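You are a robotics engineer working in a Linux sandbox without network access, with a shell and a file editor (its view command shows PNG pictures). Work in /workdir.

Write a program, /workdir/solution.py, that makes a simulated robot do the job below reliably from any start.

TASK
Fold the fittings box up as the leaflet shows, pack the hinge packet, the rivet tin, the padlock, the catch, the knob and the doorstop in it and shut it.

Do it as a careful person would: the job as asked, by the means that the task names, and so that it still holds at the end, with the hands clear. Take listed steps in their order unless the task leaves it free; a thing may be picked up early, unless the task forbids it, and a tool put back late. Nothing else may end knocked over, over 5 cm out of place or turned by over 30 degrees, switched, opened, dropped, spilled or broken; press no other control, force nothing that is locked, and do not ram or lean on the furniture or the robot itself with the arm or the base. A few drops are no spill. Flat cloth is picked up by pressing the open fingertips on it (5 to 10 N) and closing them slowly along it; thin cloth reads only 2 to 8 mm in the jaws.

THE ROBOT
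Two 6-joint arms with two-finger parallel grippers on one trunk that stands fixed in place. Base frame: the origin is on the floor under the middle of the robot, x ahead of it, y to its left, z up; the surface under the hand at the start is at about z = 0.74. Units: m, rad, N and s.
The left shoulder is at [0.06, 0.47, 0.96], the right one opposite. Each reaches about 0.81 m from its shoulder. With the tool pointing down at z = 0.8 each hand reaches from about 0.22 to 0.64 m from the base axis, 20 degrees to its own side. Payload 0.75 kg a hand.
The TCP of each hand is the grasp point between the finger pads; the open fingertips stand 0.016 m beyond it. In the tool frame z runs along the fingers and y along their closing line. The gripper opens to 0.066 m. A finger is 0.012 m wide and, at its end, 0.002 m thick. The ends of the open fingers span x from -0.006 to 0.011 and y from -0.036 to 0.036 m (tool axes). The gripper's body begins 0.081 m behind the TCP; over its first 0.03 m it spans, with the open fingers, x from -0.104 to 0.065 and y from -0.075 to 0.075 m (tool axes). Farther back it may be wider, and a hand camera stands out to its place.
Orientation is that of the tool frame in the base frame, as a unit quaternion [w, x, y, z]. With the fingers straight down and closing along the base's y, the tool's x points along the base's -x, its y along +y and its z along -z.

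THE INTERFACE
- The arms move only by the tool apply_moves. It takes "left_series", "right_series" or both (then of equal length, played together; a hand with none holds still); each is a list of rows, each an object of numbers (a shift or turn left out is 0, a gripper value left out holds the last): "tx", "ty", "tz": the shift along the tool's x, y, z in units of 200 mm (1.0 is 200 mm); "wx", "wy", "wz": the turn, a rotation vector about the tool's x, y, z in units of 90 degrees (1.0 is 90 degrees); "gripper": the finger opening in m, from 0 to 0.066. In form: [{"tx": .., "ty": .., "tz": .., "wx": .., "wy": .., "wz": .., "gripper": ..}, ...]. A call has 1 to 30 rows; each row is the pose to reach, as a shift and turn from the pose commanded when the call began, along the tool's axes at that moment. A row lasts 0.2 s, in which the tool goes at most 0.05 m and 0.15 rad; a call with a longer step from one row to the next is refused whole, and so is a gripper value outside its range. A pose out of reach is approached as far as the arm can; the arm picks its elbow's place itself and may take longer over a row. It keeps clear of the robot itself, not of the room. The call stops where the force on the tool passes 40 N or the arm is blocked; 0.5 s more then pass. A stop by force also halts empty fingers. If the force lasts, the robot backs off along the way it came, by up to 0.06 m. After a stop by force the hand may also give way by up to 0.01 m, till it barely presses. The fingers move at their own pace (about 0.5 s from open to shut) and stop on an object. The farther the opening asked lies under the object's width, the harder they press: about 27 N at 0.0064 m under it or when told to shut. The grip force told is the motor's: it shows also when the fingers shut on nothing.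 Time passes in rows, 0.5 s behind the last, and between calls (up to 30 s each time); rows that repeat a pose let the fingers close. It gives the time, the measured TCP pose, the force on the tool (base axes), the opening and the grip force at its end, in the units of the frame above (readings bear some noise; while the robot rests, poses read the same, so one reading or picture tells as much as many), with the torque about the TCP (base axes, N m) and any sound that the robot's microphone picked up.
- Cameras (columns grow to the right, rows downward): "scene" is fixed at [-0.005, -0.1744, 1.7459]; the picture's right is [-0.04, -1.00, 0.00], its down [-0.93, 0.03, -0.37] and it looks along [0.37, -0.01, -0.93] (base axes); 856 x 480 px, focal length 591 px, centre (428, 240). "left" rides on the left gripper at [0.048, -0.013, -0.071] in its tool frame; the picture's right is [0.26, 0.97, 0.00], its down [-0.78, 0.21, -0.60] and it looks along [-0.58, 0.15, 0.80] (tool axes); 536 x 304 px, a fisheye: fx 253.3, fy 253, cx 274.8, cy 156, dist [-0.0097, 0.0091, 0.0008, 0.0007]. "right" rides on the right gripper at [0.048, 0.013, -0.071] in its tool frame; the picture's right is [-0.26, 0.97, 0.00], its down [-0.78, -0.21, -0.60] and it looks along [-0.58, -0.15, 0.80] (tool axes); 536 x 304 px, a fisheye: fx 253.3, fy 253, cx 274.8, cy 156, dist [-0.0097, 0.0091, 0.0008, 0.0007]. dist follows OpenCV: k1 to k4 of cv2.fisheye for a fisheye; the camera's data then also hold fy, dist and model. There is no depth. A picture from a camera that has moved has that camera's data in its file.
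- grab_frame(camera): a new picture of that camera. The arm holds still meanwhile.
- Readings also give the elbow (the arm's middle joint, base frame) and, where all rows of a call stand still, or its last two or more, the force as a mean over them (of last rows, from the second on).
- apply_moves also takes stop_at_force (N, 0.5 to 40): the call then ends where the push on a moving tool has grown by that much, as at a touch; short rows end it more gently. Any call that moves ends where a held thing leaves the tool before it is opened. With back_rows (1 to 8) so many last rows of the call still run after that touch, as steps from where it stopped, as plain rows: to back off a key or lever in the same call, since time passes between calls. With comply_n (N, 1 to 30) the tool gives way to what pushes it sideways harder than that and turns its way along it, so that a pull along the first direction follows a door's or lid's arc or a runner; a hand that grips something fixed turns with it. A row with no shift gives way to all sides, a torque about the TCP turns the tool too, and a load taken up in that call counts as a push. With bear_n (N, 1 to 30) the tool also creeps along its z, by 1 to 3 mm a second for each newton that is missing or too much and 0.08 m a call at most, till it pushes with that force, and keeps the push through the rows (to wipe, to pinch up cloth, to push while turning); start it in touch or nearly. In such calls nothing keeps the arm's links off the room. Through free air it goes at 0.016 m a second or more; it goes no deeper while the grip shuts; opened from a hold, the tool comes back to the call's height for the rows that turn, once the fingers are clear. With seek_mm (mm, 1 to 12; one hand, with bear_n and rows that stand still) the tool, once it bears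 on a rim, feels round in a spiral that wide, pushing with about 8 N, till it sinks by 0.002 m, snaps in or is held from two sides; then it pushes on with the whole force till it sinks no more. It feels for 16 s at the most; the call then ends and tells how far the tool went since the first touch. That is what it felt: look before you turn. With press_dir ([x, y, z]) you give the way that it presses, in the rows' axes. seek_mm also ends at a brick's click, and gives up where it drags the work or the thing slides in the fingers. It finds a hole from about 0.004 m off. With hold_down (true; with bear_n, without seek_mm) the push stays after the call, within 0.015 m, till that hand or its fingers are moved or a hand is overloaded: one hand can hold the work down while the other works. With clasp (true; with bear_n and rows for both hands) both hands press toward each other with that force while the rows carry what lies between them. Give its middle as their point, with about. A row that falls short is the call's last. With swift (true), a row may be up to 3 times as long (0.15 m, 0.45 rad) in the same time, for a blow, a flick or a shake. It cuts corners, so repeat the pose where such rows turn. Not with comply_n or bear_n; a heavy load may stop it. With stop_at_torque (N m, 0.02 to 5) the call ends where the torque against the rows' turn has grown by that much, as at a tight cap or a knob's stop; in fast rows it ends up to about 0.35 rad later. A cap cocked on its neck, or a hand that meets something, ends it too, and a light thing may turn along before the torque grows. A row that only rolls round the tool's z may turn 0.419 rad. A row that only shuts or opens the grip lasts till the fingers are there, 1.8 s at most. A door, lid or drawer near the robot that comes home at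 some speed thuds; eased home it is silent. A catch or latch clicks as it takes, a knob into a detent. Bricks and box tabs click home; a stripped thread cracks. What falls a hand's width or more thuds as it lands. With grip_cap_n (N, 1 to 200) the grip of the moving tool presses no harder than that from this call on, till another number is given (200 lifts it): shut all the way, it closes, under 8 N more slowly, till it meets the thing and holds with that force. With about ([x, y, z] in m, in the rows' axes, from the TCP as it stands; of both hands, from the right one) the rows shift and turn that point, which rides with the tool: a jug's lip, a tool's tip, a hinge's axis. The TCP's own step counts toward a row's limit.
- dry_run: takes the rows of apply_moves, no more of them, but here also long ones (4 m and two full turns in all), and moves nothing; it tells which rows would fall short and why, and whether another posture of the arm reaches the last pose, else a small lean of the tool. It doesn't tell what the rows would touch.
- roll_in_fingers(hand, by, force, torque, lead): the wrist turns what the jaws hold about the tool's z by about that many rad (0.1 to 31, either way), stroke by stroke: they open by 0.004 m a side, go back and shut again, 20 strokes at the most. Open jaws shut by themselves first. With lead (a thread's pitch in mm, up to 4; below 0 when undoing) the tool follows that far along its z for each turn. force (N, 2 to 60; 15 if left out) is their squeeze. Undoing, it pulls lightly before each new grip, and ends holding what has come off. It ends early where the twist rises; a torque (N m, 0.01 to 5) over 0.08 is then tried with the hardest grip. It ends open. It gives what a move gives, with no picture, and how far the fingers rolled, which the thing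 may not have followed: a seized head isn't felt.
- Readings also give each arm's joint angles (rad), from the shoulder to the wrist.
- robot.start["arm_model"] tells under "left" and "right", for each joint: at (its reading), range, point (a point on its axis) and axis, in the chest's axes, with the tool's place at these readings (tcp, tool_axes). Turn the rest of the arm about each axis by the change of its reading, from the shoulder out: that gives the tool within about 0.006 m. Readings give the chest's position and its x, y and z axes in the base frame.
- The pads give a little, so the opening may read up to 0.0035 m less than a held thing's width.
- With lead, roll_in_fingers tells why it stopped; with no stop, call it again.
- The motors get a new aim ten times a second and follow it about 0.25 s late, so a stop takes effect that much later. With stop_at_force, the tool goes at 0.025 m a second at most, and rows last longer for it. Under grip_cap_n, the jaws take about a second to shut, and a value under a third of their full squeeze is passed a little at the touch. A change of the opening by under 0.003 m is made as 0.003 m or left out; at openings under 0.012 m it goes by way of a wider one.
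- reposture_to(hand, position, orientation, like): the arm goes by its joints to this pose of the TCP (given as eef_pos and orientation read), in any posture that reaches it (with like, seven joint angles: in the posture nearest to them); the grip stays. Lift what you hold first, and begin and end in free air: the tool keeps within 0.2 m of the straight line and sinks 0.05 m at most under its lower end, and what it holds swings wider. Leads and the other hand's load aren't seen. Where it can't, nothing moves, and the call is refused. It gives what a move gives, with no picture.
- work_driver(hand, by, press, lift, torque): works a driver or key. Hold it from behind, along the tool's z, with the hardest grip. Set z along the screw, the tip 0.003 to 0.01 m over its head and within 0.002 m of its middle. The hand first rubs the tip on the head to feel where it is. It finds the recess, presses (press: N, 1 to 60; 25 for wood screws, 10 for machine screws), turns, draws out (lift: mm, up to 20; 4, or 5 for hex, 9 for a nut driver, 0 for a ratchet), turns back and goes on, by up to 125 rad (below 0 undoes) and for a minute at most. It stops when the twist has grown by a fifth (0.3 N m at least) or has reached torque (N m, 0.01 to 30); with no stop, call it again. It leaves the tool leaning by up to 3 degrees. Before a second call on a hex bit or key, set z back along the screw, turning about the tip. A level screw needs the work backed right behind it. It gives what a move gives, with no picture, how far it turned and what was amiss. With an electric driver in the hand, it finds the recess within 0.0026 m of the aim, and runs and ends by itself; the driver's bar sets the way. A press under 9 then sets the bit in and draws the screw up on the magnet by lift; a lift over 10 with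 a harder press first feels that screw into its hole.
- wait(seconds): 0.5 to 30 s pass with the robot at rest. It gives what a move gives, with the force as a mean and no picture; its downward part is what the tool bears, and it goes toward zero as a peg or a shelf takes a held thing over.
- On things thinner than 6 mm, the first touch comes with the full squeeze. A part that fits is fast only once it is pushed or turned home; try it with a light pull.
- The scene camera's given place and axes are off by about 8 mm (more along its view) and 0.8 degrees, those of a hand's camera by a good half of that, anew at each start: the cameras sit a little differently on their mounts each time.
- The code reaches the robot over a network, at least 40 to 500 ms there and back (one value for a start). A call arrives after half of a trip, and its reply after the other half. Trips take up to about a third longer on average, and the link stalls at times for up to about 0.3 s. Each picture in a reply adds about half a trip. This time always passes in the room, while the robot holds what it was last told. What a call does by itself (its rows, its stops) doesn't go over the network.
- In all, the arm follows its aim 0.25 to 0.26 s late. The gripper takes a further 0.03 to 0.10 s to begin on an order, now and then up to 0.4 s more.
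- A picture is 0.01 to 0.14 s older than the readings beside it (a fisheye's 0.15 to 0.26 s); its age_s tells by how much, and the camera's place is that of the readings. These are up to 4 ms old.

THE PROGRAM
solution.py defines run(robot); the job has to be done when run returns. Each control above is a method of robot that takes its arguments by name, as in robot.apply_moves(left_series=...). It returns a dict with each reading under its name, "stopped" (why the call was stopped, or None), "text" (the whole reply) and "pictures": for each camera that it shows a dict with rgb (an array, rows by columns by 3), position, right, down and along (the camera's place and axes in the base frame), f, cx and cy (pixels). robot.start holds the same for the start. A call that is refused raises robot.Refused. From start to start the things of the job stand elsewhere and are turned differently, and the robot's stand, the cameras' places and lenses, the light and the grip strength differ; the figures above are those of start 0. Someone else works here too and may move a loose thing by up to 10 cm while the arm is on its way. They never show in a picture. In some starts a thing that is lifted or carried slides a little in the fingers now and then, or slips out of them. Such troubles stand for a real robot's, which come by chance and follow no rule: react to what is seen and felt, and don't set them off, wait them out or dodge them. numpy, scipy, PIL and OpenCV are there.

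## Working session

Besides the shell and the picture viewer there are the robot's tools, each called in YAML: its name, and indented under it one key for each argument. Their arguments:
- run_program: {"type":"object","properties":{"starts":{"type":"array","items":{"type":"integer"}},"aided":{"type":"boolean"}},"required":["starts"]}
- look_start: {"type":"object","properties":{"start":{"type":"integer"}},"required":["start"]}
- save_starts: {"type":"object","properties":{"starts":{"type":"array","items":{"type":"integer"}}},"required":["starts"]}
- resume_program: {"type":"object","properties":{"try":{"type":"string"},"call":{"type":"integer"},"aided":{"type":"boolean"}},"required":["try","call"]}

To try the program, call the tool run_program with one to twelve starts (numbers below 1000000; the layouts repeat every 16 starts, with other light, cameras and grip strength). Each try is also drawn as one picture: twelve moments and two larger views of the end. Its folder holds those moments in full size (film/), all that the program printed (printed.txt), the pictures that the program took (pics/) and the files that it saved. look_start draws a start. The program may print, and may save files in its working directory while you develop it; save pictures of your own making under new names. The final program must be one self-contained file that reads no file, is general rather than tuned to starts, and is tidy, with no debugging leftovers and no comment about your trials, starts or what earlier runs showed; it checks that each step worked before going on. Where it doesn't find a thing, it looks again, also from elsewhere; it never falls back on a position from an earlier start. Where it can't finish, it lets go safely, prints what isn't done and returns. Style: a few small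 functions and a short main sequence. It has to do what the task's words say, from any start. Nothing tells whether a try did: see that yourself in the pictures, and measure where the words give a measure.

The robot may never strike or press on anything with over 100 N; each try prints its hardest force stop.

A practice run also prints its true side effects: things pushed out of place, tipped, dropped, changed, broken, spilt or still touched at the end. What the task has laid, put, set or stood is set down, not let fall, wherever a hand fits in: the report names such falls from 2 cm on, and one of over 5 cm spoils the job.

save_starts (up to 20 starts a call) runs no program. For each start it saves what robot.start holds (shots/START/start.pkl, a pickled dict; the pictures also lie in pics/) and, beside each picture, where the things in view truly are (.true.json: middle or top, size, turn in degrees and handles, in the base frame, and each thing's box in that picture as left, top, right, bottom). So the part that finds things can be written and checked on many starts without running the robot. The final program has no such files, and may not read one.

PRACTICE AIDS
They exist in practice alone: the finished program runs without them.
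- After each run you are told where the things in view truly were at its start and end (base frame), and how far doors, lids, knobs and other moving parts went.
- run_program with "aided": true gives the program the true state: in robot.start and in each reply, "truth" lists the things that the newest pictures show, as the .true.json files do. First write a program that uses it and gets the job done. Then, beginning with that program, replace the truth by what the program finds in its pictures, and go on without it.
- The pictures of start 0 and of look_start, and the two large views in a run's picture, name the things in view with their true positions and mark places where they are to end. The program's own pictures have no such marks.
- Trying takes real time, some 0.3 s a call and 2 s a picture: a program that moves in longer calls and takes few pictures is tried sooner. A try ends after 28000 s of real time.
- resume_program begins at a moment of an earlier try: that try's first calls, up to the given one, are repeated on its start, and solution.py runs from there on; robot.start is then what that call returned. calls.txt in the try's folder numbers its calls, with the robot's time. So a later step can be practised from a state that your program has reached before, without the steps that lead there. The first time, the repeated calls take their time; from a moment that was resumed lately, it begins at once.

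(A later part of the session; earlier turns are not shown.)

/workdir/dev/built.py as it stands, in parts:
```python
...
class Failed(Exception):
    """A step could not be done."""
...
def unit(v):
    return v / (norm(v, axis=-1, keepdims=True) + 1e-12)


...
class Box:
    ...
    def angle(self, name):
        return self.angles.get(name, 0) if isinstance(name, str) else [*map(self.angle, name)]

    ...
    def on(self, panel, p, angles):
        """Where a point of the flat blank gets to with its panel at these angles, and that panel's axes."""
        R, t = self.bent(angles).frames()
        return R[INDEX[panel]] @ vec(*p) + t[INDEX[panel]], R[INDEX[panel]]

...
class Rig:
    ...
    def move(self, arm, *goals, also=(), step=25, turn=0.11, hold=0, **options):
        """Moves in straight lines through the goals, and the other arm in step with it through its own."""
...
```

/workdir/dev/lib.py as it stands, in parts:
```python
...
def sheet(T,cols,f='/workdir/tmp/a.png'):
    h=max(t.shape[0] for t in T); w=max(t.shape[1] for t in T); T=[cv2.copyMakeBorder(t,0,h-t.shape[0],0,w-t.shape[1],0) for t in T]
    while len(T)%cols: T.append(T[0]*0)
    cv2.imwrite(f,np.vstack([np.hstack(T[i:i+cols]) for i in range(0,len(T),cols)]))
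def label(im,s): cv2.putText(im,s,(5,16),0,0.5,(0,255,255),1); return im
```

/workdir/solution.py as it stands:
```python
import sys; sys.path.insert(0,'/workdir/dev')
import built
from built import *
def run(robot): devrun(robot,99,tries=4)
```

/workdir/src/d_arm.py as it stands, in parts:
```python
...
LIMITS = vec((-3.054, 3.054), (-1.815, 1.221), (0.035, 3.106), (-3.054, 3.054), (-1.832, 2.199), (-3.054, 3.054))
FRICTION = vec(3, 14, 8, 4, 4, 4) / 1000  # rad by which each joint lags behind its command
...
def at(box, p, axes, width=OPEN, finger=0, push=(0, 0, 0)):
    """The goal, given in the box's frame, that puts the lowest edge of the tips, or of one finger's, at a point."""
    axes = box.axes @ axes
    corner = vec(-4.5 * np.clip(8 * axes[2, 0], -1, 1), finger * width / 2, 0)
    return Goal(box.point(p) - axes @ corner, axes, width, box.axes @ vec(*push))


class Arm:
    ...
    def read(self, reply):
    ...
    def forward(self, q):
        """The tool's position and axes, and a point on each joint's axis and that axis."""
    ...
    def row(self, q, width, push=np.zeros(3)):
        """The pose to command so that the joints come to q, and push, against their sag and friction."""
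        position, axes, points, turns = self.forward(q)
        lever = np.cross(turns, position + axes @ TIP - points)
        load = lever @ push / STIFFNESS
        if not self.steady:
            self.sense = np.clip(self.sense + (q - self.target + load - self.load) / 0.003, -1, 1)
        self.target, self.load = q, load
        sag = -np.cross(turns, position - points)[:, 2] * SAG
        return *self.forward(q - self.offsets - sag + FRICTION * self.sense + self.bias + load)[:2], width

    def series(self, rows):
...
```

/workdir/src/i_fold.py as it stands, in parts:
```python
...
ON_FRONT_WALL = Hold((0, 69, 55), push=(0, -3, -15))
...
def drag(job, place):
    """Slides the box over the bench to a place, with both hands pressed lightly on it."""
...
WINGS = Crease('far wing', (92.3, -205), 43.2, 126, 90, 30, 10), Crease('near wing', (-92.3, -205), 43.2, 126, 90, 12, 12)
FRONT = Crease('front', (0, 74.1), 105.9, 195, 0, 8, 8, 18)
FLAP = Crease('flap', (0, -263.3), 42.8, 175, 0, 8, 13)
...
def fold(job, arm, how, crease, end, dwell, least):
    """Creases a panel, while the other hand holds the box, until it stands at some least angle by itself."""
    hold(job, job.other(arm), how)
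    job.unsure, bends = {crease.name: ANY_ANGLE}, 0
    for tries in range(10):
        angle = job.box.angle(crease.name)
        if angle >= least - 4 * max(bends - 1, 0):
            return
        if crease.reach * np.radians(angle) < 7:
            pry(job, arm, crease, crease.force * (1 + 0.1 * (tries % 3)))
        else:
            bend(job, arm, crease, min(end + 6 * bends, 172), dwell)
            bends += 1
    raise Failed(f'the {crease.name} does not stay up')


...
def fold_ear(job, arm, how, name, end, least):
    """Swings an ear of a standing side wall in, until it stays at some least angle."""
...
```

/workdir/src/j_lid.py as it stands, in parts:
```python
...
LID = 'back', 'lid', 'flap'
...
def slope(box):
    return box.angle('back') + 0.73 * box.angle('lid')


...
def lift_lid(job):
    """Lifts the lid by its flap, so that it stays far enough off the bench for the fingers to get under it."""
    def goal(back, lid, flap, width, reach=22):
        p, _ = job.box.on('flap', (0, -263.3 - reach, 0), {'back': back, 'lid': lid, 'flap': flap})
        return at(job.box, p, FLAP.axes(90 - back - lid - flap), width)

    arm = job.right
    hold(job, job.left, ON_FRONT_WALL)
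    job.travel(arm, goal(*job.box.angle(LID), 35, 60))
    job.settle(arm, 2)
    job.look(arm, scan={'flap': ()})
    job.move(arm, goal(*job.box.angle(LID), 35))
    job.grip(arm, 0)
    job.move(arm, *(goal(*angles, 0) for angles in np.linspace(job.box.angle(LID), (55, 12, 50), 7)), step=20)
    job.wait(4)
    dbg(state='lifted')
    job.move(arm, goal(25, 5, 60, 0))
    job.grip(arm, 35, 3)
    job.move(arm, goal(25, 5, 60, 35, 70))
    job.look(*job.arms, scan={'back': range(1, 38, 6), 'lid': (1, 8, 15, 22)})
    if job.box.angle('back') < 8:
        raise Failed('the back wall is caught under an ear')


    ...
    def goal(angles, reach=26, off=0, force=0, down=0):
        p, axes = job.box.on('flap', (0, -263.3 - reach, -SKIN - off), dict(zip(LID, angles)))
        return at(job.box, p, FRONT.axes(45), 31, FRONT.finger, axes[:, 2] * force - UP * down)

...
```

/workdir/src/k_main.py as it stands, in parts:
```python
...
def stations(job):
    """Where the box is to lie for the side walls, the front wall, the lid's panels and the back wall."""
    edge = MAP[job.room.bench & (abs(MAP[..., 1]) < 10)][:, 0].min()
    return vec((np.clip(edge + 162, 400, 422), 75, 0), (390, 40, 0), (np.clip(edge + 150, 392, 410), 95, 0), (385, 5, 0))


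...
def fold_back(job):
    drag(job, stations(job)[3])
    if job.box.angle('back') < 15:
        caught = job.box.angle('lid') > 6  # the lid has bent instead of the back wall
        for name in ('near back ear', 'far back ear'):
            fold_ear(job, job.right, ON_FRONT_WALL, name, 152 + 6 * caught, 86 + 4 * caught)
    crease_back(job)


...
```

View /workdir/tmp/a.png

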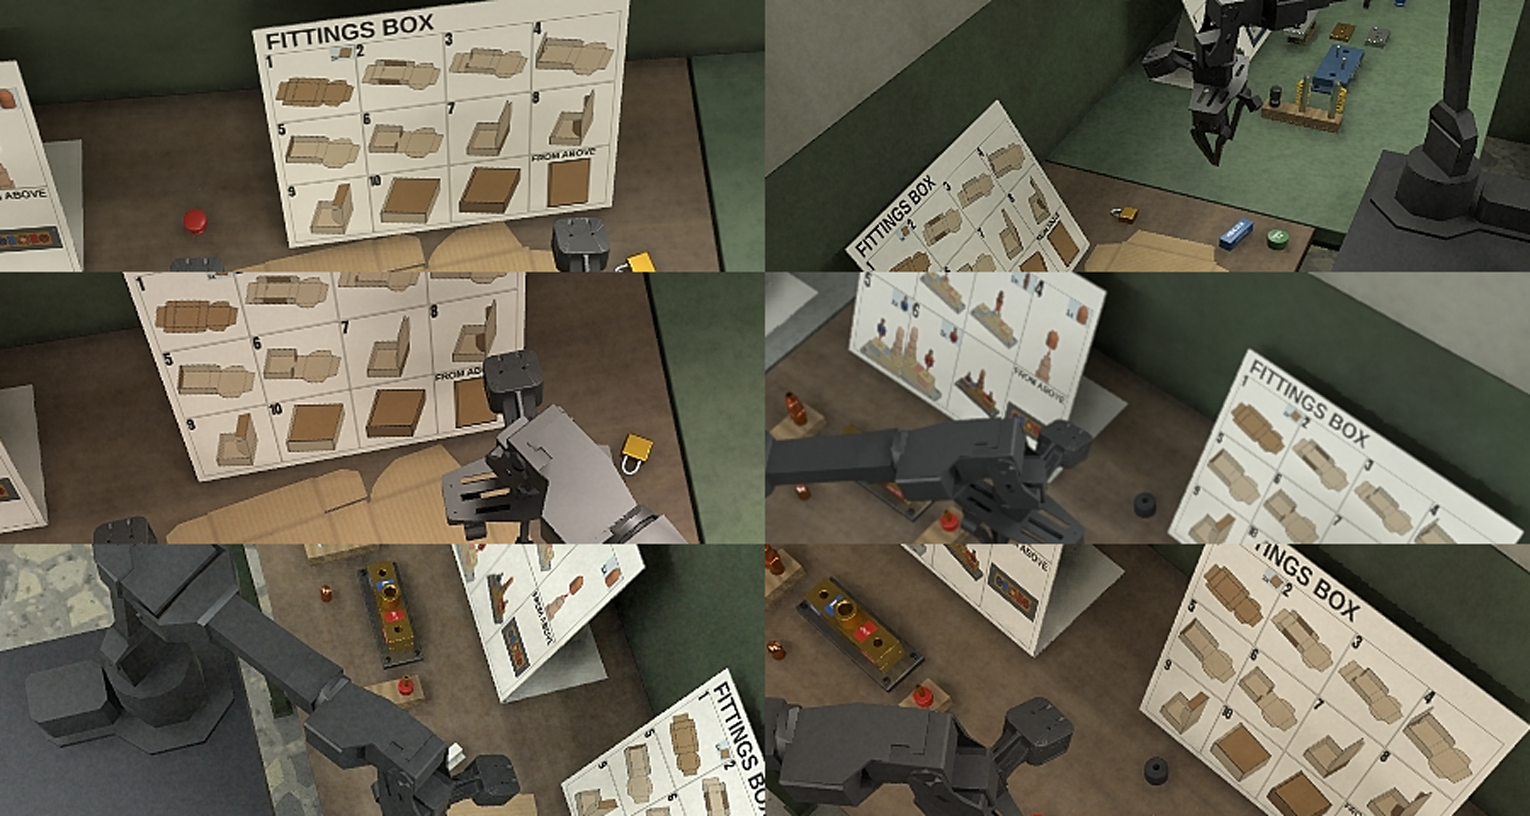

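```bash
cd /workdir && cp -r src dev/src_082 && python3 - <<'E'
import re
def sub(f,a,b):
    s=open(f).read(); assert s.count(a)==1,(f,a,s.count(a)); open(f,'w').write(s.replace(a,b))
sub('src/d_arm.py','''        position, axes, points, turns = self.forward(q)
        lever =''','''        q = self.target + (q - self.target + np.pi) % (2 * np.pi) - np.pi
        position, axes, points, turns = self.forward(q)
        lever =''')
sub('src/d_arm.py','''        return *self.forward(q - self.offsets - sag + FRICTION * self.sense + self.bias + load)[:2], width
''','''        command = q - self.offsets - sag + FRICTION * self.sense + self.bias + load
        return *self.forward(np.clip(command, *(LIMITS + (0.015, -0.015)).T))[:2], width
''')
sub('src/k_main.py','''    drag(job, stations(job)[3])
    if job.box.angle('back') < 15:
        caught = job.box.angle('lid') > 6  # the lid has bent instead of the back wall
        for name in ('near back ear', 'far back ear'):
            fold_ear(job, job.right, ON_FRONT_WALL, name, 152 + 6 * caught, 86 + 4 * caught)
''','''    if slope(job.box) < 10:
        drag(job, stations(job)[3])
        for name in ('near back ear', 'far back ear'):
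            fold_ear(job, job.right, ON_FRONT_WALL, name, 148, 83)
''')
sub('src/j_lid.py','''    def goal(back, lid, flap, width, reach=22):
        p, _ = job.box.on('flap', (0, -263.3 - reach, 0), {'back': back, 'lid': lid, 'flap': flap})
        return at(job.box, p, FLAP.axes(90 - back - lid - flap), width)
''','''    def goal(back, lid, flap, width, reach=22, pull=0):
        p, _ = job.box.on('flap', (0, -263.3 - reach, 0), {'back': back, 'lid': lid, 'flap': flap})
        return at(job.box, p + pull * unit(p + (0, 74, 0)), FLAP.axes(90 - back - lid - flap), width)
''')
sub('src/j_lid.py','''    job.move(arm, *(goal(*angles, 0) for angles in np.linspace(job.box.angle(LID), (55, 12, 50), 7)), step=20)
''','''    way = np.linspace(job.box.angle(LID), (55, 12, 50), 7)[1:]
    job.move(arm, *(goal(*angles, 0, pull=5) for angles in way), step=20)
''')
sub('src/j_lid.py','''    if job.box.angle('back') < 8:
        raise Failed('the back wall is caught under an ear')
''','')
sub('src/i_fold.py',"crease.force * (1 + 0.1 * (tries % 3))","crease.force * (1, 1.1, 0.9)[tries % 3]")
sub('src/i_fold.py',"195, 0, 8, 8, 18)","195, 0, 8, 9, 18)")
E
python3 dev/build.py final && python3 -c "
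import importlib.util,sys
s=importlib.util.spec_from_file_location('s','/workdir/solution.py'); m=importlib.util.module_from_spec(s); s.loader.exec_module(m); print('ok')"; wc -l solution.py; python3 -m pyflakes solution.py 2>&1 | head
```

```text
ok
1801 solution.py
python3.13: No module named pyflakes
```

run_program:
  starts: [1000,1001,1002,1003,1004,1005]

```text
start 1000: the program ran to its end; ended at 1628 s after 832 calls; force stops 0; side effects: none; picture: runs/083_start1000/film.png
truly, at the start (base frame, m): fittings box middle [0.349, -0.024, 0.741], turned 153.0 degrees; hinge packet middle [0.308, -0.38, 0.75], turned 151.0 degrees; fittings box inside top [0.349, -0.025, 0.743], turned 153.0 degrees; rivet tin middle [0.501, -0.356, 0.75], turned 149.0 degrees; padlock middle [0.422, -0.358, 0.748], turned 8.0 degrees; catch middle [0.25, 0.198, 0.748], turned 0.0 degrees; knob middle [0.633, 0.281, 0.752], turned -103.0 degrees; doorstop middle [0.295, 0.284, 0.751], turned 34.0 degrees; fittings box right front ear middle [0.286, 0.121, 0.741], turned to -0.0 degrees (shut 90.0, open 0.0); fittings box front wall middle [0.395, 0.065, 0.741], turned to -0.0 degrees (shut 90.0, open 0.0); fittings box wall top middle [0.408, 0.091, 0.741], turned to -0.0 degrees (shut 90.0, open 0.0); fittings box inner wall middle [0.421, 0.116, 0.741], turned to -0.0 degrees (shut 90.0, open 0.0); fittings box right side middle [0.241, 0.032, 0.741], turned to 0.0 degrees (shut 90.0, open 0.0); fittings box left lid wing middle [0.359, -0.25, 0.741], turned to 0.0 degrees (shut 90.0, open 0.0); fittings box left front ear middle [0.504, 0.01, 0.741], turned to -0.0 degrees (shut 90.0, open 0.0); fittings box left back ear middle [0.413, -0.168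, 0.741], turned to 0.0 degrees (shut 90.0, open 0.0)
truly, at the end (base frame, m): fittings box middle [0.444, -0.011, 0.741], turned -155.0 degrees; hinge packet middle [0.403, -0.052, 0.753], turned 113.0 degrees; fittings box inside top [0.444, -0.013, 0.743], turned -155.0 degrees; rivet tin middle [0.501, -0.014, 0.753], turned -159.0 degrees; padlock middle [0.445, -0.025, 0.751], turned 114.0 degrees; catch middle [0.478, 0.032, 0.751], turned 113.0 degrees; knob middle [0.375, 0.012, 0.755], turned -68.0 degrees; doorstop middle [0.427, 0.022, 0.754], turned 8.0 degrees; water tube middle [0.313, 0.685, 0.783], turned -90.0 degrees; electrode cap middle [0.301, 0.595, 0.752], turned -90.0 degrees; blue hose tail middle [0.313, 0.375, 0.773], turned -90.0 degrees; red hose tail middle [0.389, 0.375, 0.773], turned -90.0 degrees; flat hinge middle [0.281, 0.885, 0.759], turned -90.0 degrees; tabbed flap middle [0.151, 0.885, 0.764], turned -90.0 degrees; leaflet middle [0.639, 0.53, 0.873], turned -90.0 degrees; die spring middle [0.276, -0.932, 0.762], turned -90.0 degrees
truly, parts that move: fittings box right front ear turns from 90 (shut) to 0 (open) degrees: -0 at the start, -31.3 to 138.5 on the way, 89.6 at the end; fittings box front wall turns from 90 (shut) to 0 (open) degrees: -0 at the start, -0.1 to 90.8 on the way, 89.5 at the end; fittings box wall top turns from 90 (shut) to 0 (open) degrees: -0 at the start, -1.4 to 97.7 on the way, 93.9 at the end; fittings box inner wall turns from 90 (shut) to 0 (open) degrees: -0 at the start, -1.1 to 109.5 on the way, 85.3 at the end; fittings box right side turns from 90 (shut) to 0 (open) degrees: 0 at the start, 0 to 147.6 on the way, 90 at the end; fittings box left lid wing turns from 90 (shut)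 to 0 (open) degrees: 0 at the start, 0 to 172 on the way, 92.2 at the end; fittings box left front ear turns from 90 (shut) to 0 (open) degrees: -0 at the start, -16.5 to 137.1 on the way, 89.6 at the end; fittings box left back ear turns from 90 (shut) to 0 (open) degrees: 0 at the start, -16.5 to 153.7 on the way, 89.9 at the end
Trouble: the flap has not gone in
Trouble: the lid does not stay shut
Trouble: the flap has not gone in
Trouble: the flap has not gone in
Trouble: a pose is out of reach
Trouble: a pose is out of reach
Not done: shutting the lid

start 1001: the program ran to its end; ended at 1504 s after 757 calls; force stops 1, the hardest at 40 N; side effects: none; picture: runs/083_start1001/film.png
truly, at the start (base frame, m): fittings box middle [0.443, -0.047, 0.741], turned -176.0 degrees; hinge packet middle [0.328, -0.502, 0.75], turned -64.0 degrees; fittings box inside top [0.443, -0.049, 0.743], turned -176.0 degrees; rivet tin middle [0.313, -0.386, 0.75], turned 135.0 degrees; padlock middle [0.49, -0.45, 0.748], turned -85.0 degrees; catch middle [0.425, 0.192, 0.748], turned 7.0 degrees; knob middle [0.314, 0.233, 0.752], turned -50.0 degrees; doorstop middle [0.648, 0.127, 0.751], turned 109.0 degrees; fittings box lid flap middle [0.461, -0.33, 0.741], turned to 0.0 degrees (shut 90.0, open 0.0); fittings box lid middle [0.455, -0.241, 0.741], turned to 0.0 degrees (shut 90.0, open 0.0); fittings box right lid wing middle [0.344, -0.251, 0.741], turned to 0.0 degrees (shut 90.0, open 0.0); fittings box right front ear middle [0.314, 0.045, 0.741], turned to -0.0 degrees (shut 90.0, open 0.0); fittings box wall top middle [0.434, 0.082, 0.741], turned to -0.0 degrees (shut 90.0, open 0.0); fittings box front wall middle [0.436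, 0.053, 0.741], turned to -0.0 degrees (shut 90.0, open 0.0); fittings box inner wall middle [0.432, 0.11, 0.741], turned to -0.0 degrees (shut 90.0, open 0.0); fittings box left lid wing middle [0.567, -0.237, 0.741], turned to 0.0 degrees (shut 90.0, open 0.0)
truly, at the end (base frame, m): fittings box middle [0.381, 0.005, 0.741], turned 179.0 degrees; fittings box inside top [0.381, 0.003, 0.743], turned 179.0 degrees; water tube middle [0.363, 0.635, 0.783], turned -90.0 degrees; electrode cap middle [0.351, 0.545, 0.752], turned -90.0 degrees; blue hose tail middle [0.363, 0.325, 0.773], turned -90.0 degrees; red hose tail middle [0.439, 0.325, 0.773], turned -90.0 degrees; die spring middle [0.326, -0.982, 0.762], turned -90.0 degrees; leaflet middle [0.69, 0.48, 0.873], turned -90.0 degrees; die spring middle [0.406, -0.982, 0.762], turned -90.0 degrees
truly, parts that move: fittings box lid flap turns from 90 (shut) to 0 (open) degrees: 0 at the start, 0 to 107.1 on the way, 85 at the end; fittings box lid turns from 90 (shut) to 0 (open) degrees: 0 at the start, -0.8 to 94.7 on the way, 94.7 at the end; fittings box right lid wing turns from 90 (shut) to 0 (open) degrees: 0 at the start, 0 to 172 on the way, 96.2 at the end; fittings box right front ear turns from 90 (shut) to 0 (open) degrees: -0 at the start, -27.9 to 139.7 on the way, 89.6 at the end; fittings box wall top turns from 90 (shut) to 0 (open) degrees: -0 at the start, -1.5 to 97.8 on the way, 84.8 at the end; fittings box front wall turns from 90 (shut) to 0 (open) degrees: -0 at the start, -0.1 to 90.9 on the way, 89.5 at the end; fittings box inner wall turns from 90 (shut) to 0 (open) degrees: -0 at the start, -1.1 to 109.8 on the way, 94.4 at the end; fittings box left lid wing turns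 from 90 (shut) to 0 (open) degrees: 0 at the start, 0 to 172 on the way, 96.5 at the end
Trouble: stopped in row 3 (right hand): the force on the tool passed its limit at 40 N (the readings are from after the stop); the commanded pose is now the measured one
Trouble: the flap has not gone in
The box is folded, packed and shut.

start 1002: the program ran to its end; ended at 1612 s after 752 calls; force stops 1, the hardest at 48 N; side effects: none; picture: runs/083_start1002/film.png
truly, at the start (base frame, m): fittings box middle [0.48, 0.035, 0.741], turned 170.0 degrees; hinge packet middle [0.412, -0.391, 0.75], turned 131.0 degrees; fittings box inside top [0.48, 0.033, 0.743], turned 170.0 degrees; rivet tin middle [0.414, -0.305, 0.75], turned 167.0 degrees; padlock middle [0.507, -0.371, 0.748], turned -151.0 degrees; catch middle [0.482, 0.292, 0.748], turned -152.0 degrees; knob middle [0.271, 0.013, 0.752], turned 76.0 degrees; doorstop middle [0.276, 0.212, 0.751], turned 116.0 degrees; fittings box lid middle [0.446, -0.157, 0.741], turned to 0.0 degrees (shut 90.0, open 0.0); fittings box lid flap middle [0.43, -0.245, 0.741], turned to 0.0 degrees (shut 90.0, open 0.0); fittings box right lid wing middle [0.336, -0.14, 0.741], turned to 0.0 degrees (shut 90.0, open 0.0); fittings box back wall middle [0.462, -0.063, 0.741], turned to -0.0 degrees (shut 90.0, open 0.0); fittings box left lid wing middle [0.555, -0.179, 0.741], turned to 0.0 degrees (shut 90.0, open 0.0); fittings box right back ear middle [0.342, -0.042, 0.741], turned to 0.0 degrees (shut 90.0, open 0.0); fittings box right side middle [0.36, 0.056, 0.741], turned to 0.0 degrees (shut 90.0, open 0.0); fittings box right front ear middle [0.377, 0.155, 0.741], turned to -0.0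 degrees (shut 90.0, open 0.0)
truly, at the end (base frame, m): fittings box middle [0.381, 0.017, 0.741], turned -178.0 degrees; electrode cap middle [0.351, 0.645, 0.752], turned -90.0 degrees; water tube middle [0.363, 0.735, 0.783], turned -90.0 degrees; blue hose tail middle [0.363, 0.425, 0.773], turned -90.0 degrees; red hose tail middle [0.439, 0.425, 0.773], turned -90.0 degrees; die spring middle [0.326, -0.882, 0.762], turned -90.0 degrees; die spring middle [0.406, -0.882, 0.762], turned -90.0 degrees; leaflet middle [0.69, 0.58, 0.873], turned -90.0 degrees
truly, parts that move: fittings box lid turns from 90 (shut) to 0 (open) degrees: 0 at the start, -0.5 to 94 on the way, 94 at the end; fittings box lid flap turns from 90 (shut) to 0 (open) degrees: 0 at the start, 0 to 114.7 on the way, 85.8 at the end; fittings box right lid wing turns from 90 (shut) to 0 (open) degrees: 0 at the start, 0 to 172 on the way, 96.7 at the end; fittings box back wall turns from 90 (shut) to 0 (open) degrees: -0 at the start, -0.8 to 90.5 on the way, 87.7 at the end; fittings box left lid wing turns from 90 (shut) to 0 (open) degrees: 0 at the start, 0 to 172 on the way, 96.9 at the end; fittings box right back ear turns from 90 (shut) to 0 (open) degrees: 0 at the start, -36.1 to 141.6 on the way, 89.5 at the end; fittings box right side turns from 90 (shut) to 0 (open) degrees: 0 at the start, 0 to 148.7 on the way, 89.7 at the end; fittings box right front ear turns from 90 (shut) to 0 (open) degrees: -0 at the start, -36.2 to 138.4 on the way, 89.6 at the end
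Trouble: stopped in row 3 (right hand): the force on the tool passed its limit at 48 N (the readings are from after the stop); the commanded pose is now the measured one
Trouble: the flap has not gone in
The box is folded, packed and shut.

start 1003: the program ran to its end; ended at 1432 s after 702 calls; force stops 0; side effects: none; picture: runs/083_start1003/film.png
truly, at the start (base frame, m): fittings box middle [0.389, -0.011, 0.741], turned 161.0 degrees; hinge packet middle [0.503, -0.385, 0.75], turned -13.0 degrees; fittings box inside top [0.389, -0.013, 0.743], turned 161.0 degrees; rivet tin middle [0.529, -0.194, 0.75], turned -176.0 degrees; padlock middle [0.6, -0.273, 0.748], turned 173.0 degrees; catch middle [0.41, 0.324, 0.748], turned -66.0 degrees; knob middle [0.413, 0.231, 0.752], turned -27.0 degrees; doorstop middle [0.582, 0.169, 0.751], turned 58.0 degrees; fittings box right front ear middle [0.307, 0.123, 0.741], turned to -0.0 degrees (shut 90.0, open 0.0); die spring middle [0.326, -0.832, 0.762], turned -90.0 degrees; fittings box wall top middle [0.432, 0.11, 0.741], turned to -0.0 degrees (shut 90.0, open 0.0); die spring middle [0.406, -0.832, 0.762], turned -90.0 degrees; fittings box front wall middle [0.422, 0.083, 0.741], turned to -0.0 degrees (shut 90.0, open 0.0); fittings box right side middle [0.274, 0.029, 0.741], turned to -0.0 degrees (shut 90.0, open 0.0); fittings box inner wall middle [0.441, 0.137, 0.741], turned to -0.0 degrees (shut 90.0, open 0.0); fittings box right back ear middle [0.241, -0.065, 0.741], turned to 0.0 degrees (shut 90.0, open 0.0)
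truly, at the end (base frame, m): fittings box middle [0.391, 0.011, 0.741], turned 180.0 degrees; electrode cap middle [0.351, 0.695, 0.752], turned -90.0 degrees; blue hose tail middle [0.363, 0.475, 0.773], turned -90.0 degrees; water tube middle [0.363, 0.785, 0.783], turned -90.0 degrees; red hose tail middle [0.439, 0.475, 0.773], turned -90.0 degrees; die spring middle [0.326, -0.832, 0.762], turned -90.0 degrees; die spring middle [0.406, -0.832, 0.762], turned -90.0 degrees; leaflet middle [0.69, 0.63, 0.873], turned -90.0 degrees
truly, parts that move: fittings box right front ear turns from 90 (shut) to 0 (open) degrees: -0 at the start, -30.7 to 140.3 on the way, 89.6 at the end; fittings box wall top turns from 90 (shut) to 0 (open) degrees: -0 at the start, -0.1 to 97.5 on the way, 90.8 at the end; fittings box front wall turns from 90 (shut) to 0 (open) degrees: -0 at the start, -0.1 to 90.8 on the way, 89.4 at the end; fittings box right side turns from 90 (shut) to 0 (open) degrees: -0 at the start, -0 to 147.5 on the way, 89.7 at the end; fittings box inner wall turns from 90 (shut) to 0 (open) degrees: -0 at the start, -0.1 to 109 on the way, 88.4 at the end; fittings box right back ear turns from 90 (shut) to 0 (open) degrees: 0 at the start, -30.6 to 145.7 on the way, 89.5 at the end; fittings box lid flap turns from 90 (shut) to 0 (open) degrees: 0 at the start, 0 to 113.5 on the way, 85.5 at the end; fittings box left front ear turns from 90 (shut) to 0 (open) degrees: -0 at the start, -8 to 138.2 on the way, 89.6 at the end
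The box is folded, packed and shut.

start 1004: the program ran to its end; ended at 2183 s after 993 calls; force stops 0; side effects: none; picture: runs/083_start1004/film.png
truly, at the start (base frame, m): fittings box middle [0.399, 0.006, 0.741], turned 169.0 degrees; hinge packet middle [0.448, -0.398, 0.75], turned -76.0 degrees; fittings box inside top [0.399, 0.005, 0.743], turned 169.0 degrees; rivet tin middle [0.714, -0.375, 0.75], turned -101.0 degrees; padlock middle [0.585, -0.269, 0.748], turned 13.0 degrees; catch middle [0.366, 0.314, 0.748], turned 40.0 degrees; knob middle [0.444, 0.296, 0.752], turned -21.0 degrees; doorstop middle [0.301, 0.262, 0.751], turned 74.0 degrees; die spring middle [0.326, -0.882, 0.762], turned -90.0 degrees; die spring middle [0.406, -0.882, 0.762], turned -90.0 degrees; fittings box right side middle [0.279, 0.029, 0.741], turned to 0.0 degrees (shut 90.0, open 0.0); fittings box right front ear middle [0.298, 0.127, 0.741], turned to -0.0 degrees (shut 90.0, open 0.0); fittings box front wall middle [0.418, 0.104, 0.741], turned to -0.0 degrees (shut 90.0, open 0.0); fittings box right back ear middle [0.261, -0.069, 0.741], turned to 0.0 degrees (shut 90.0, open 0.0); fittings box wall top middle [0.423, 0.133, 0.741], turned to -0.0 degrees (shut 90.0, open 0.0); fittings box inner wall middle [0.428, 0.161, 0.741], turned to -0.0 degrees (shut 90.0, open 0.0)
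truly, at the end (base frame, m): fittings box middle [0.411, 0.103, 0.741], turned -175.0 degrees; hinge packet middle [0.36, 0.076, 0.753], turned -86.0 degrees; fittings box inside top [0.411, 0.101, 0.743], turned -175.0 degrees; rivet tin middle [0.467, 0.075, 0.753], turned -28.0 degrees; padlock middle [0.41, 0.087, 0.751], turned 93.0 degrees; catch middle [0.459, 0.134, 0.751], turned 95.0 degrees; knob middle [0.357, 0.141, 0.755], turned 17.0 degrees; doorstop middle [0.408, 0.137, 0.754], turned -4.0 degrees; water tube middle [0.363, 0.735, 0.783], turned -90.0 degrees; electrode cap middle [0.351, 0.645, 0.752], turned -90.0 degrees; blue hose tail middle [0.363, 0.425, 0.773], turned -90.0 degrees; red hose tail middle [0.439, 0.425, 0.773], turned -90.0 degrees; die spring middle [0.326, -0.882, 0.762], turned -90.0 degrees; die spring middle [0.406, -0.882, 0.762], turned -90.0 degrees; flat hinge middle [0.331, 0.935, 0.759], turned -90.0 degrees; tabbed flap middle [0.201, 0.935, 0.764], turned -90.0 degrees
truly, parts that move: fittings box right side turns from 90 (shut) to 0 (open) degrees: 0 at the start, 0 to 147.2 on the way, 90.1 at the end; fittings box right front ear turns from 90 (shut) to 0 (open) degrees: -0 at the start, -29.6 to 138.2 on the way, 89.6 at the end; fittings box front wall turns from 90 (shut) to 0 (open) degrees: -0 at the start, -0.1 to 90.8 on the way, 89.5 at the end; fittings box right back ear turns from 90 (shut) to 0 (open) degrees: 0 at the start, -29.5 to 144.8 on the way, 87.3 at the end; fittings box wall top turns from 90 (shut) to 0 (open) degrees: -0 at the start, -0 to 97.5 on the way, 93.9 at the end; fittings box inner wall turns from 90 (shut) to 0 (open) degrees: -0 at the start, -0 to 109.2 on the way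, 85.3 at the end; fittings box left front ear turns from 90 (shut) to 0 (open) degrees: -0 at the start, -5.3 to 136.8 on the way, 89.6 at the end; fittings box back wall turns from 90 (shut) to 0 (open) degrees: -0 at the start, -0.1 to 90.5 on the way, 50.8 at the end
Trouble: stopped in row 3 (right hand): the held thing left the tool; the commanded pose is now the measured one
Trouble: the catch is out of reach
Trouble: the lid does not stay shut
Trouble: the lid does not stay shut
Trouble: the flap has not gone in
Trouble: the flap has not gone in
Trouble: the flap has not gone in
Trouble: the flap has not gone in
Not done: shutting the lid

start 1005: the program ran to its end; ended at 1225 s after 703 calls; force stops 0; side effects: none; picture: runs/083_start1005/film.png
truly, at the start (base frame, m): fittings box middle [0.465, 0.047, 0.741], turned 154.0 degrees; hinge packet middle [0.313, -0.274, 0.75], turned 65.0 degrees; fittings box inside top [0.464, 0.046, 0.743], turned 154.0 degrees; rivet tin middle [0.401, -0.31, 0.75], turned -42.0 degrees; padlock middle [0.566, -0.293, 0.748], turned 99.0 degrees; catch middle [0.581, 0.265, 0.748], turned 164.0 degrees; knob middle [0.407, 0.276, 0.752], turned -38.0 degrees; doorstop middle [0.377, 0.337, 0.751], turned -168.0 degrees; fittings box right front ear middle [0.398, 0.19, 0.741], turned to -0.0 degrees (shut 90.0, open 0.0); fittings box right side middle [0.354, 0.1, 0.741], turned to 0.0 degrees (shut 90.0, open 0.0); fittings box lid middle [0.38, -0.128, 0.741], turned to 0.0 degrees (shut 90.0, open 0.0); fittings box right lid wing middle [0.278, -0.082, 0.741], turned to 0.0 degrees (shut 90.0, open 0.0); fittings box front wall middle [0.508, 0.137, 0.741], turned to -0.0 degrees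 (shut 90.0, open 0.0); fittings box wall top middle [0.52, 0.163, 0.741], turned to -0.0 degrees (shut 90.0, open 0.0); fittings box lid flap middle [0.341, -0.209, 0.741], turned to 0.0 degrees (shut 90.0, open 0.0); fittings box inner wall middle [0.533, 0.189, 0.741], turned to -0.0 degrees (shut 90.0, open 0.0)
truly, at the end (base frame, m): fittings box middle [0.395, 0.009, 0.741], turned 178.0 degrees; fittings box inside top [0.395, 0.007, 0.743], turned 178.0 degrees; electrode cap middle [0.351, 0.645, 0.752], turned -90.0 degrees; water tube middle [0.363, 0.735, 0.783], turned -90.0 degrees; blue hose tail middle [0.363, 0.425, 0.773], turned -90.0 degrees; red hose tail middle [0.439, 0.425, 0.773], turned -90.0 degrees; die spring middle [0.326, -0.882, 0.762], turned -90.0 degrees; die spring middle [0.406, -0.882, 0.762], turned -90.0 degrees; leaflet middle [0.69, 0.58, 0.873], turned -90.0 degrees; tabbed flap middle [0.201, 0.935, 0.764], turned -90.0 degrees
truly, parts that move: fittings box right front ear turns from 90 (shut) to 0 (open) degrees: -0 at the start, -27.6 to 134.9 on the way, 89.6 at the end; fittings box right side turns from 90 (shut) to 0 (open) degrees: 0 at the start, 0 to 146.2 on the way, 89.7 at the end; fittings box lid turns from 90 (shut) to 0 (open) degrees: 0 at the start, -0.8 to 94.6 on the way, 94.6 at the end; fittings box right lid wing turns from 90 (shut) to 0 (open) degrees: 0 at the start, 0 to 172 on the way, 95.2 at the end; fittings box front wall turns from 90 (shut) to 0 (open) degrees: -0 at the start, -0.1 to 90.5 on the way, 89.5 at the end; fittings box wall top turns from 90 (shut) to 0 (open) degrees: -0 at the start, -0.1 to 96.9 on the way, 83.6 at the end; fittings box lid flap turns from 90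 (shut) to 0 (open) degrees: 0 at the start, 0 to 111.2 on the way, 85.2 at the end; fittings box inner wall turns from 90 (shut) to 0 (open) degrees: -0 at the start, -1.2 to 104.4 on the way, 95.6 at the end
The box is folded, packed and shut.
```

View /workdir/runs/083_start1000/film.png

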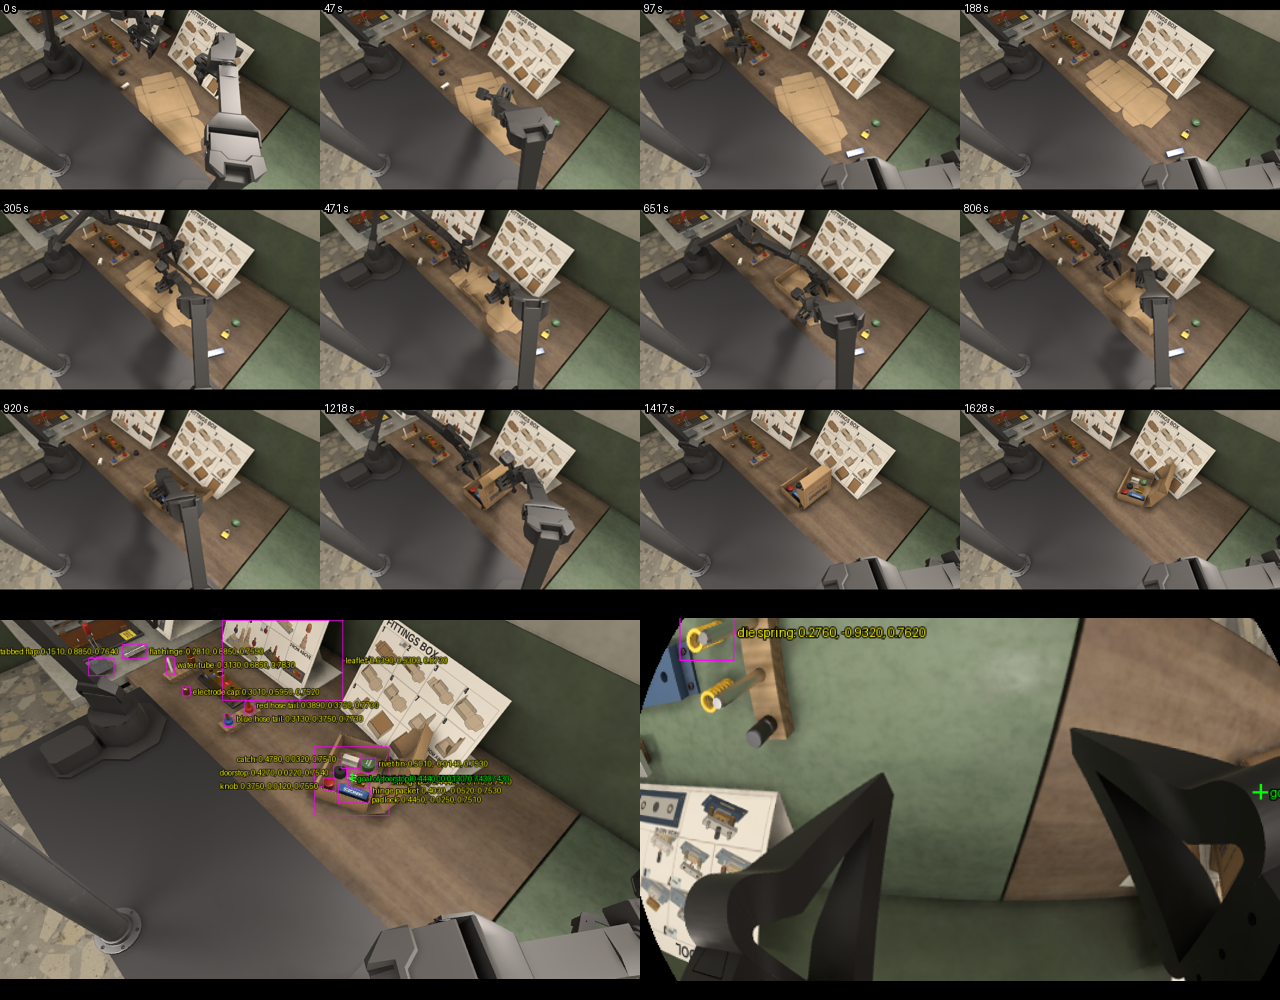

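```bash
cd /workdir && cp solution.py dev/final_083.py; for r in 1000 1001 1002 1004; do echo $r; ls runs/083_start$r/pics | wc -l; ls runs/083_start$r/pics | tail -75 | tr '\n' ' ' | sed 's/\.png//g; s/[0-9]*_[a-z]*\.json//g'; echo; done; ls runs/083_start1000; tail -5 runs/083_start1000/calls.txt
```

```text
1000
314
711_left  713_left  716_right  718_right  721_left  734_left  744_left  757_scene  759_left  761_left  764_right  766_right  770_scene  772_left  774_left  777_right  779_right  782_left  794_left  805_left  814_scene  816_left  818_left  821_right  823_right  826_left  842_left  856_left  865_scene  867_left  869_left  872_right  874_right  879_scene  881_left  883_left  886_right  888_right 
1001
284
556_right  559_left  567_right  573_left  574_right  577_right  582_left  583_right  585_right  590_left  591_right  594_right  603_left  604_right  611_left  612_right  618_scene  621_right  623_right  642_right  663_right  665_right  685_left  705_left  724_left  742_left  757_left  770_left  780_scene  782_left  784_left  787_right  789_right  800_scene  802_left  804_left  807_right  809_right 
1002
262
543_right  553_scene  555_left  557_left  560_right  562_right  565_left  571_right  577_left  578_right  583_right  588_left  589_right  592_right  601_left  602_right  610_left  611_right  617_scene  620_right  642_right  662_right  682_left  704_left  724_left  742_left  756_left  770_left  779_scene  781_left  783_left  786_right  788_right  799_scene  801_left  803_left  806_right  808_right 
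1004
378
782_right  789_scene  791_left  793_left  796_right  798_right  801_left  816_left  830_left  843_scene  845_left  847_left  850_right  852_right  859_scene  861_left  863_left  866_right  868_right  872_left  885_left  899_left  908_scene  910_left  912_left  915_right  917_right  920_left  936_left  948_left  957_scene  959_left  961_left  964_right  966_right  969_left  984_left  997_left 
calls.txt
film
film.png
pics
printed.txt
solution.py
828 1603.8 s apply_moves
829 1603.9 s grab_frame
830 1607.2 s apply_moves
831 1607.3 s grab_frame
832 1628.2 s apply_moves
```

```bash
cd /workdir && cat > dev/pv.py <<'E'
from lib import *
run,a,b=sys.argv[1],int(sys.argv[2]),int(sys.argv[3]); cams=sys.argv[5] if len(sys.argv)>5 else 'lrs'
T=[]
for f in sorted(glob.glob(f'/workdir/runs/{run}/pics/*.png'),key=lambda f:int(f.split('/')[-1].split('_')[0])):
    n,c=f.split('/')[-1][:-4].split('_'); n=int(n)
    if a<=n<=b and c[0] in cams:
        im=np.clip(255*(cv2.imread(f)/255)**0.8,0,255).astype(np.uint8)
        im=cv2.resize(im[120:300,270:587],(536,304)) if c=='scene' else cv2.rotate(im,cv2.ROTATE_180)
        T.append(label(im,f'{n} {c}'))
print(len(T)); sheet(T,int(sys.argv[4]))
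E
cd dev; ls ../runs/083_start1000/pics/*.png | xargs -n1 basename | sort -n | sed 's/.png//' | awk -F_ '$1>560' | tr '\n' ' '; python3 pv.py 083_start1000 660 760 3 ls
```

```text
562_right 578_right 581_right 605_left 626_left 639_left 658_left 673_left 686_left 700_left 709_scene 711_left 713_left 716_right 718_right 721_left 734_left 744_left 757_scene 759_left 761_left 764_right 766_right 770_scene 772_left 774_left 777_right 779_right 782_left 794_left 805_left 814_scene 816_left 818_left 821_right 823_right 826_left 842_left 856_left 865_scene 867_left 869_left 872_right 874_right 879_scene 881_left 883_left 886_right 888_right 11
```

View /workdir/tmp/a.png

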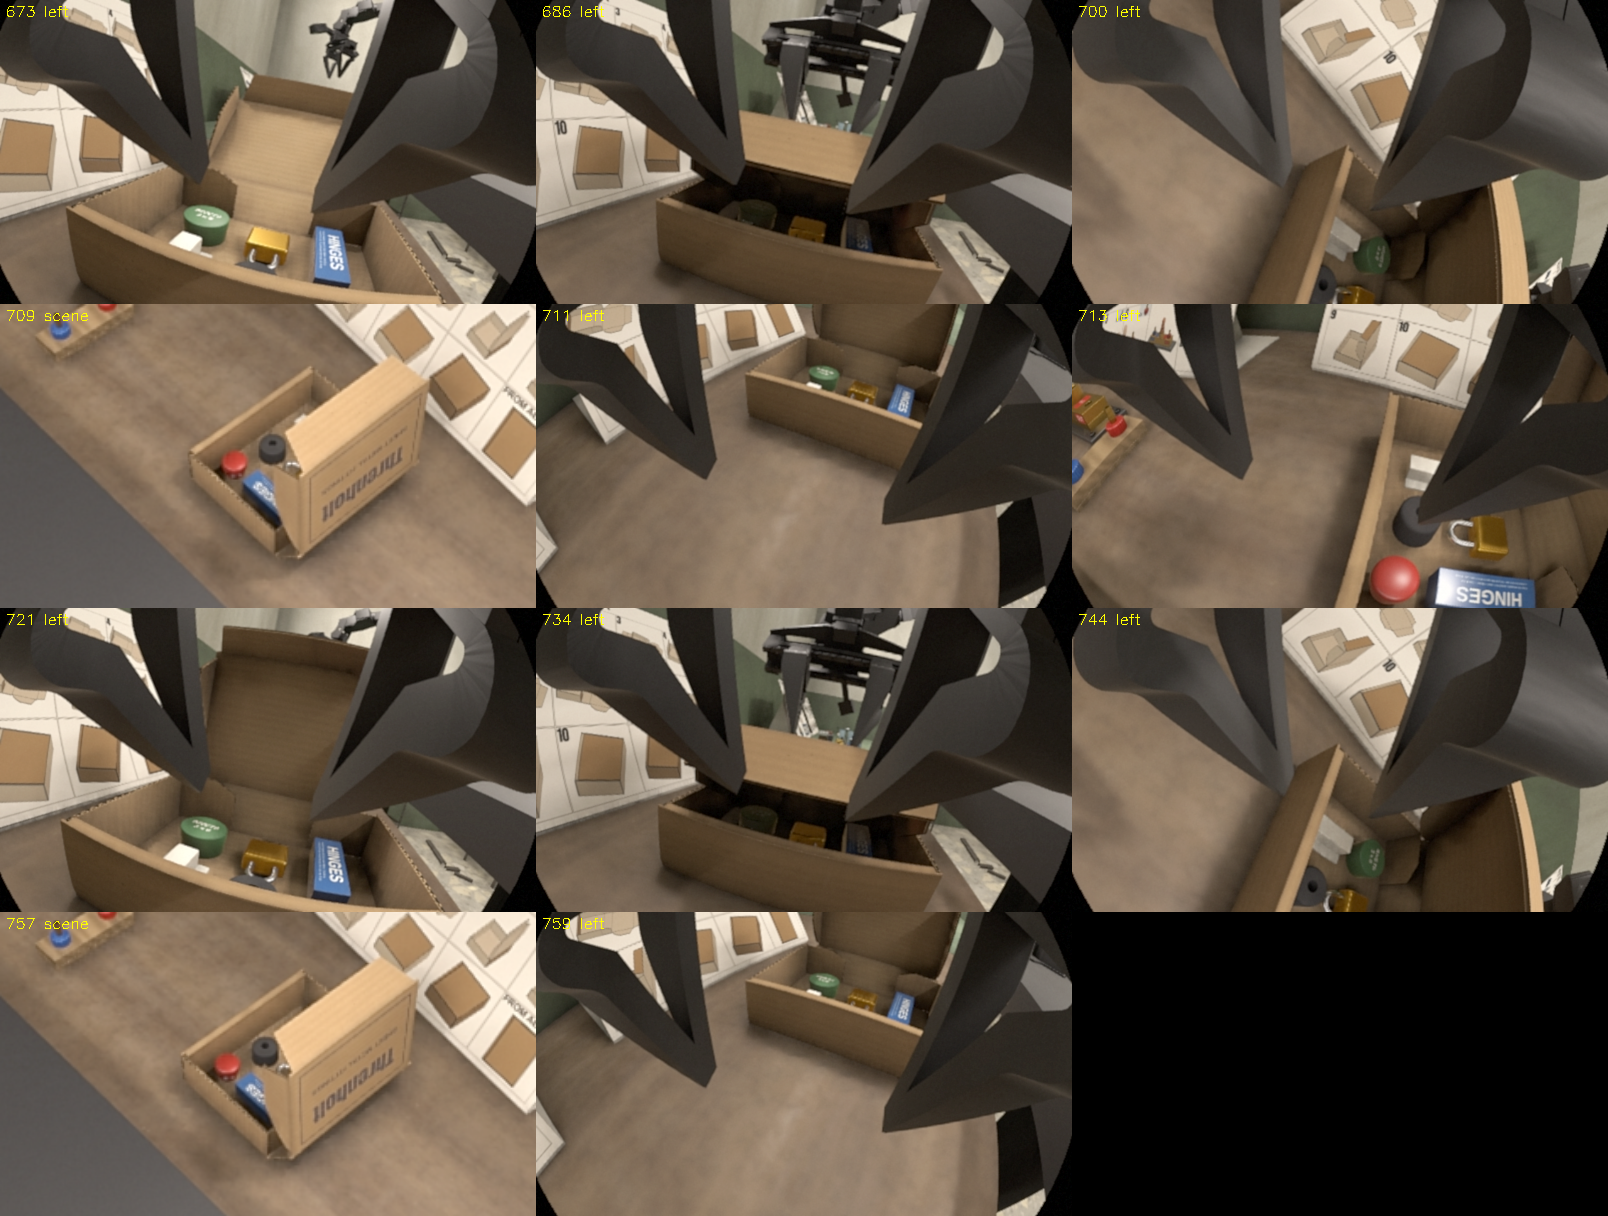

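```bash
cd /workdir && cat > dev/zm.py <<'E'
from lib import *
T=[]
for s in sys.argv[2:]:
    run,n=s.split(':'); f=glob.glob(f'/workdir/runs/{run}/pics/{n}_*.png')[0]
    im=np.clip(255*(cv2.imread(f)/255)**0.6,0,255).astype(np.uint8)
    im=im[130:290,290:570] if 'scene' in f else cv2.rotate(im,cv2.ROTATE_180)[70:300,90:490]
    T.append(label(cv2.resize(im,(800,460),interpolation=cv2.INTER_CUBIC),s))
sheet(T,int(sys.argv[1]))
E
cd dev; python3 zm.py 2 083_start1000:686 083_start1000:709 083_start1001:757 083_start1002:756 083_start1004:816 083_start1004:789
```

```text
(no output)
```

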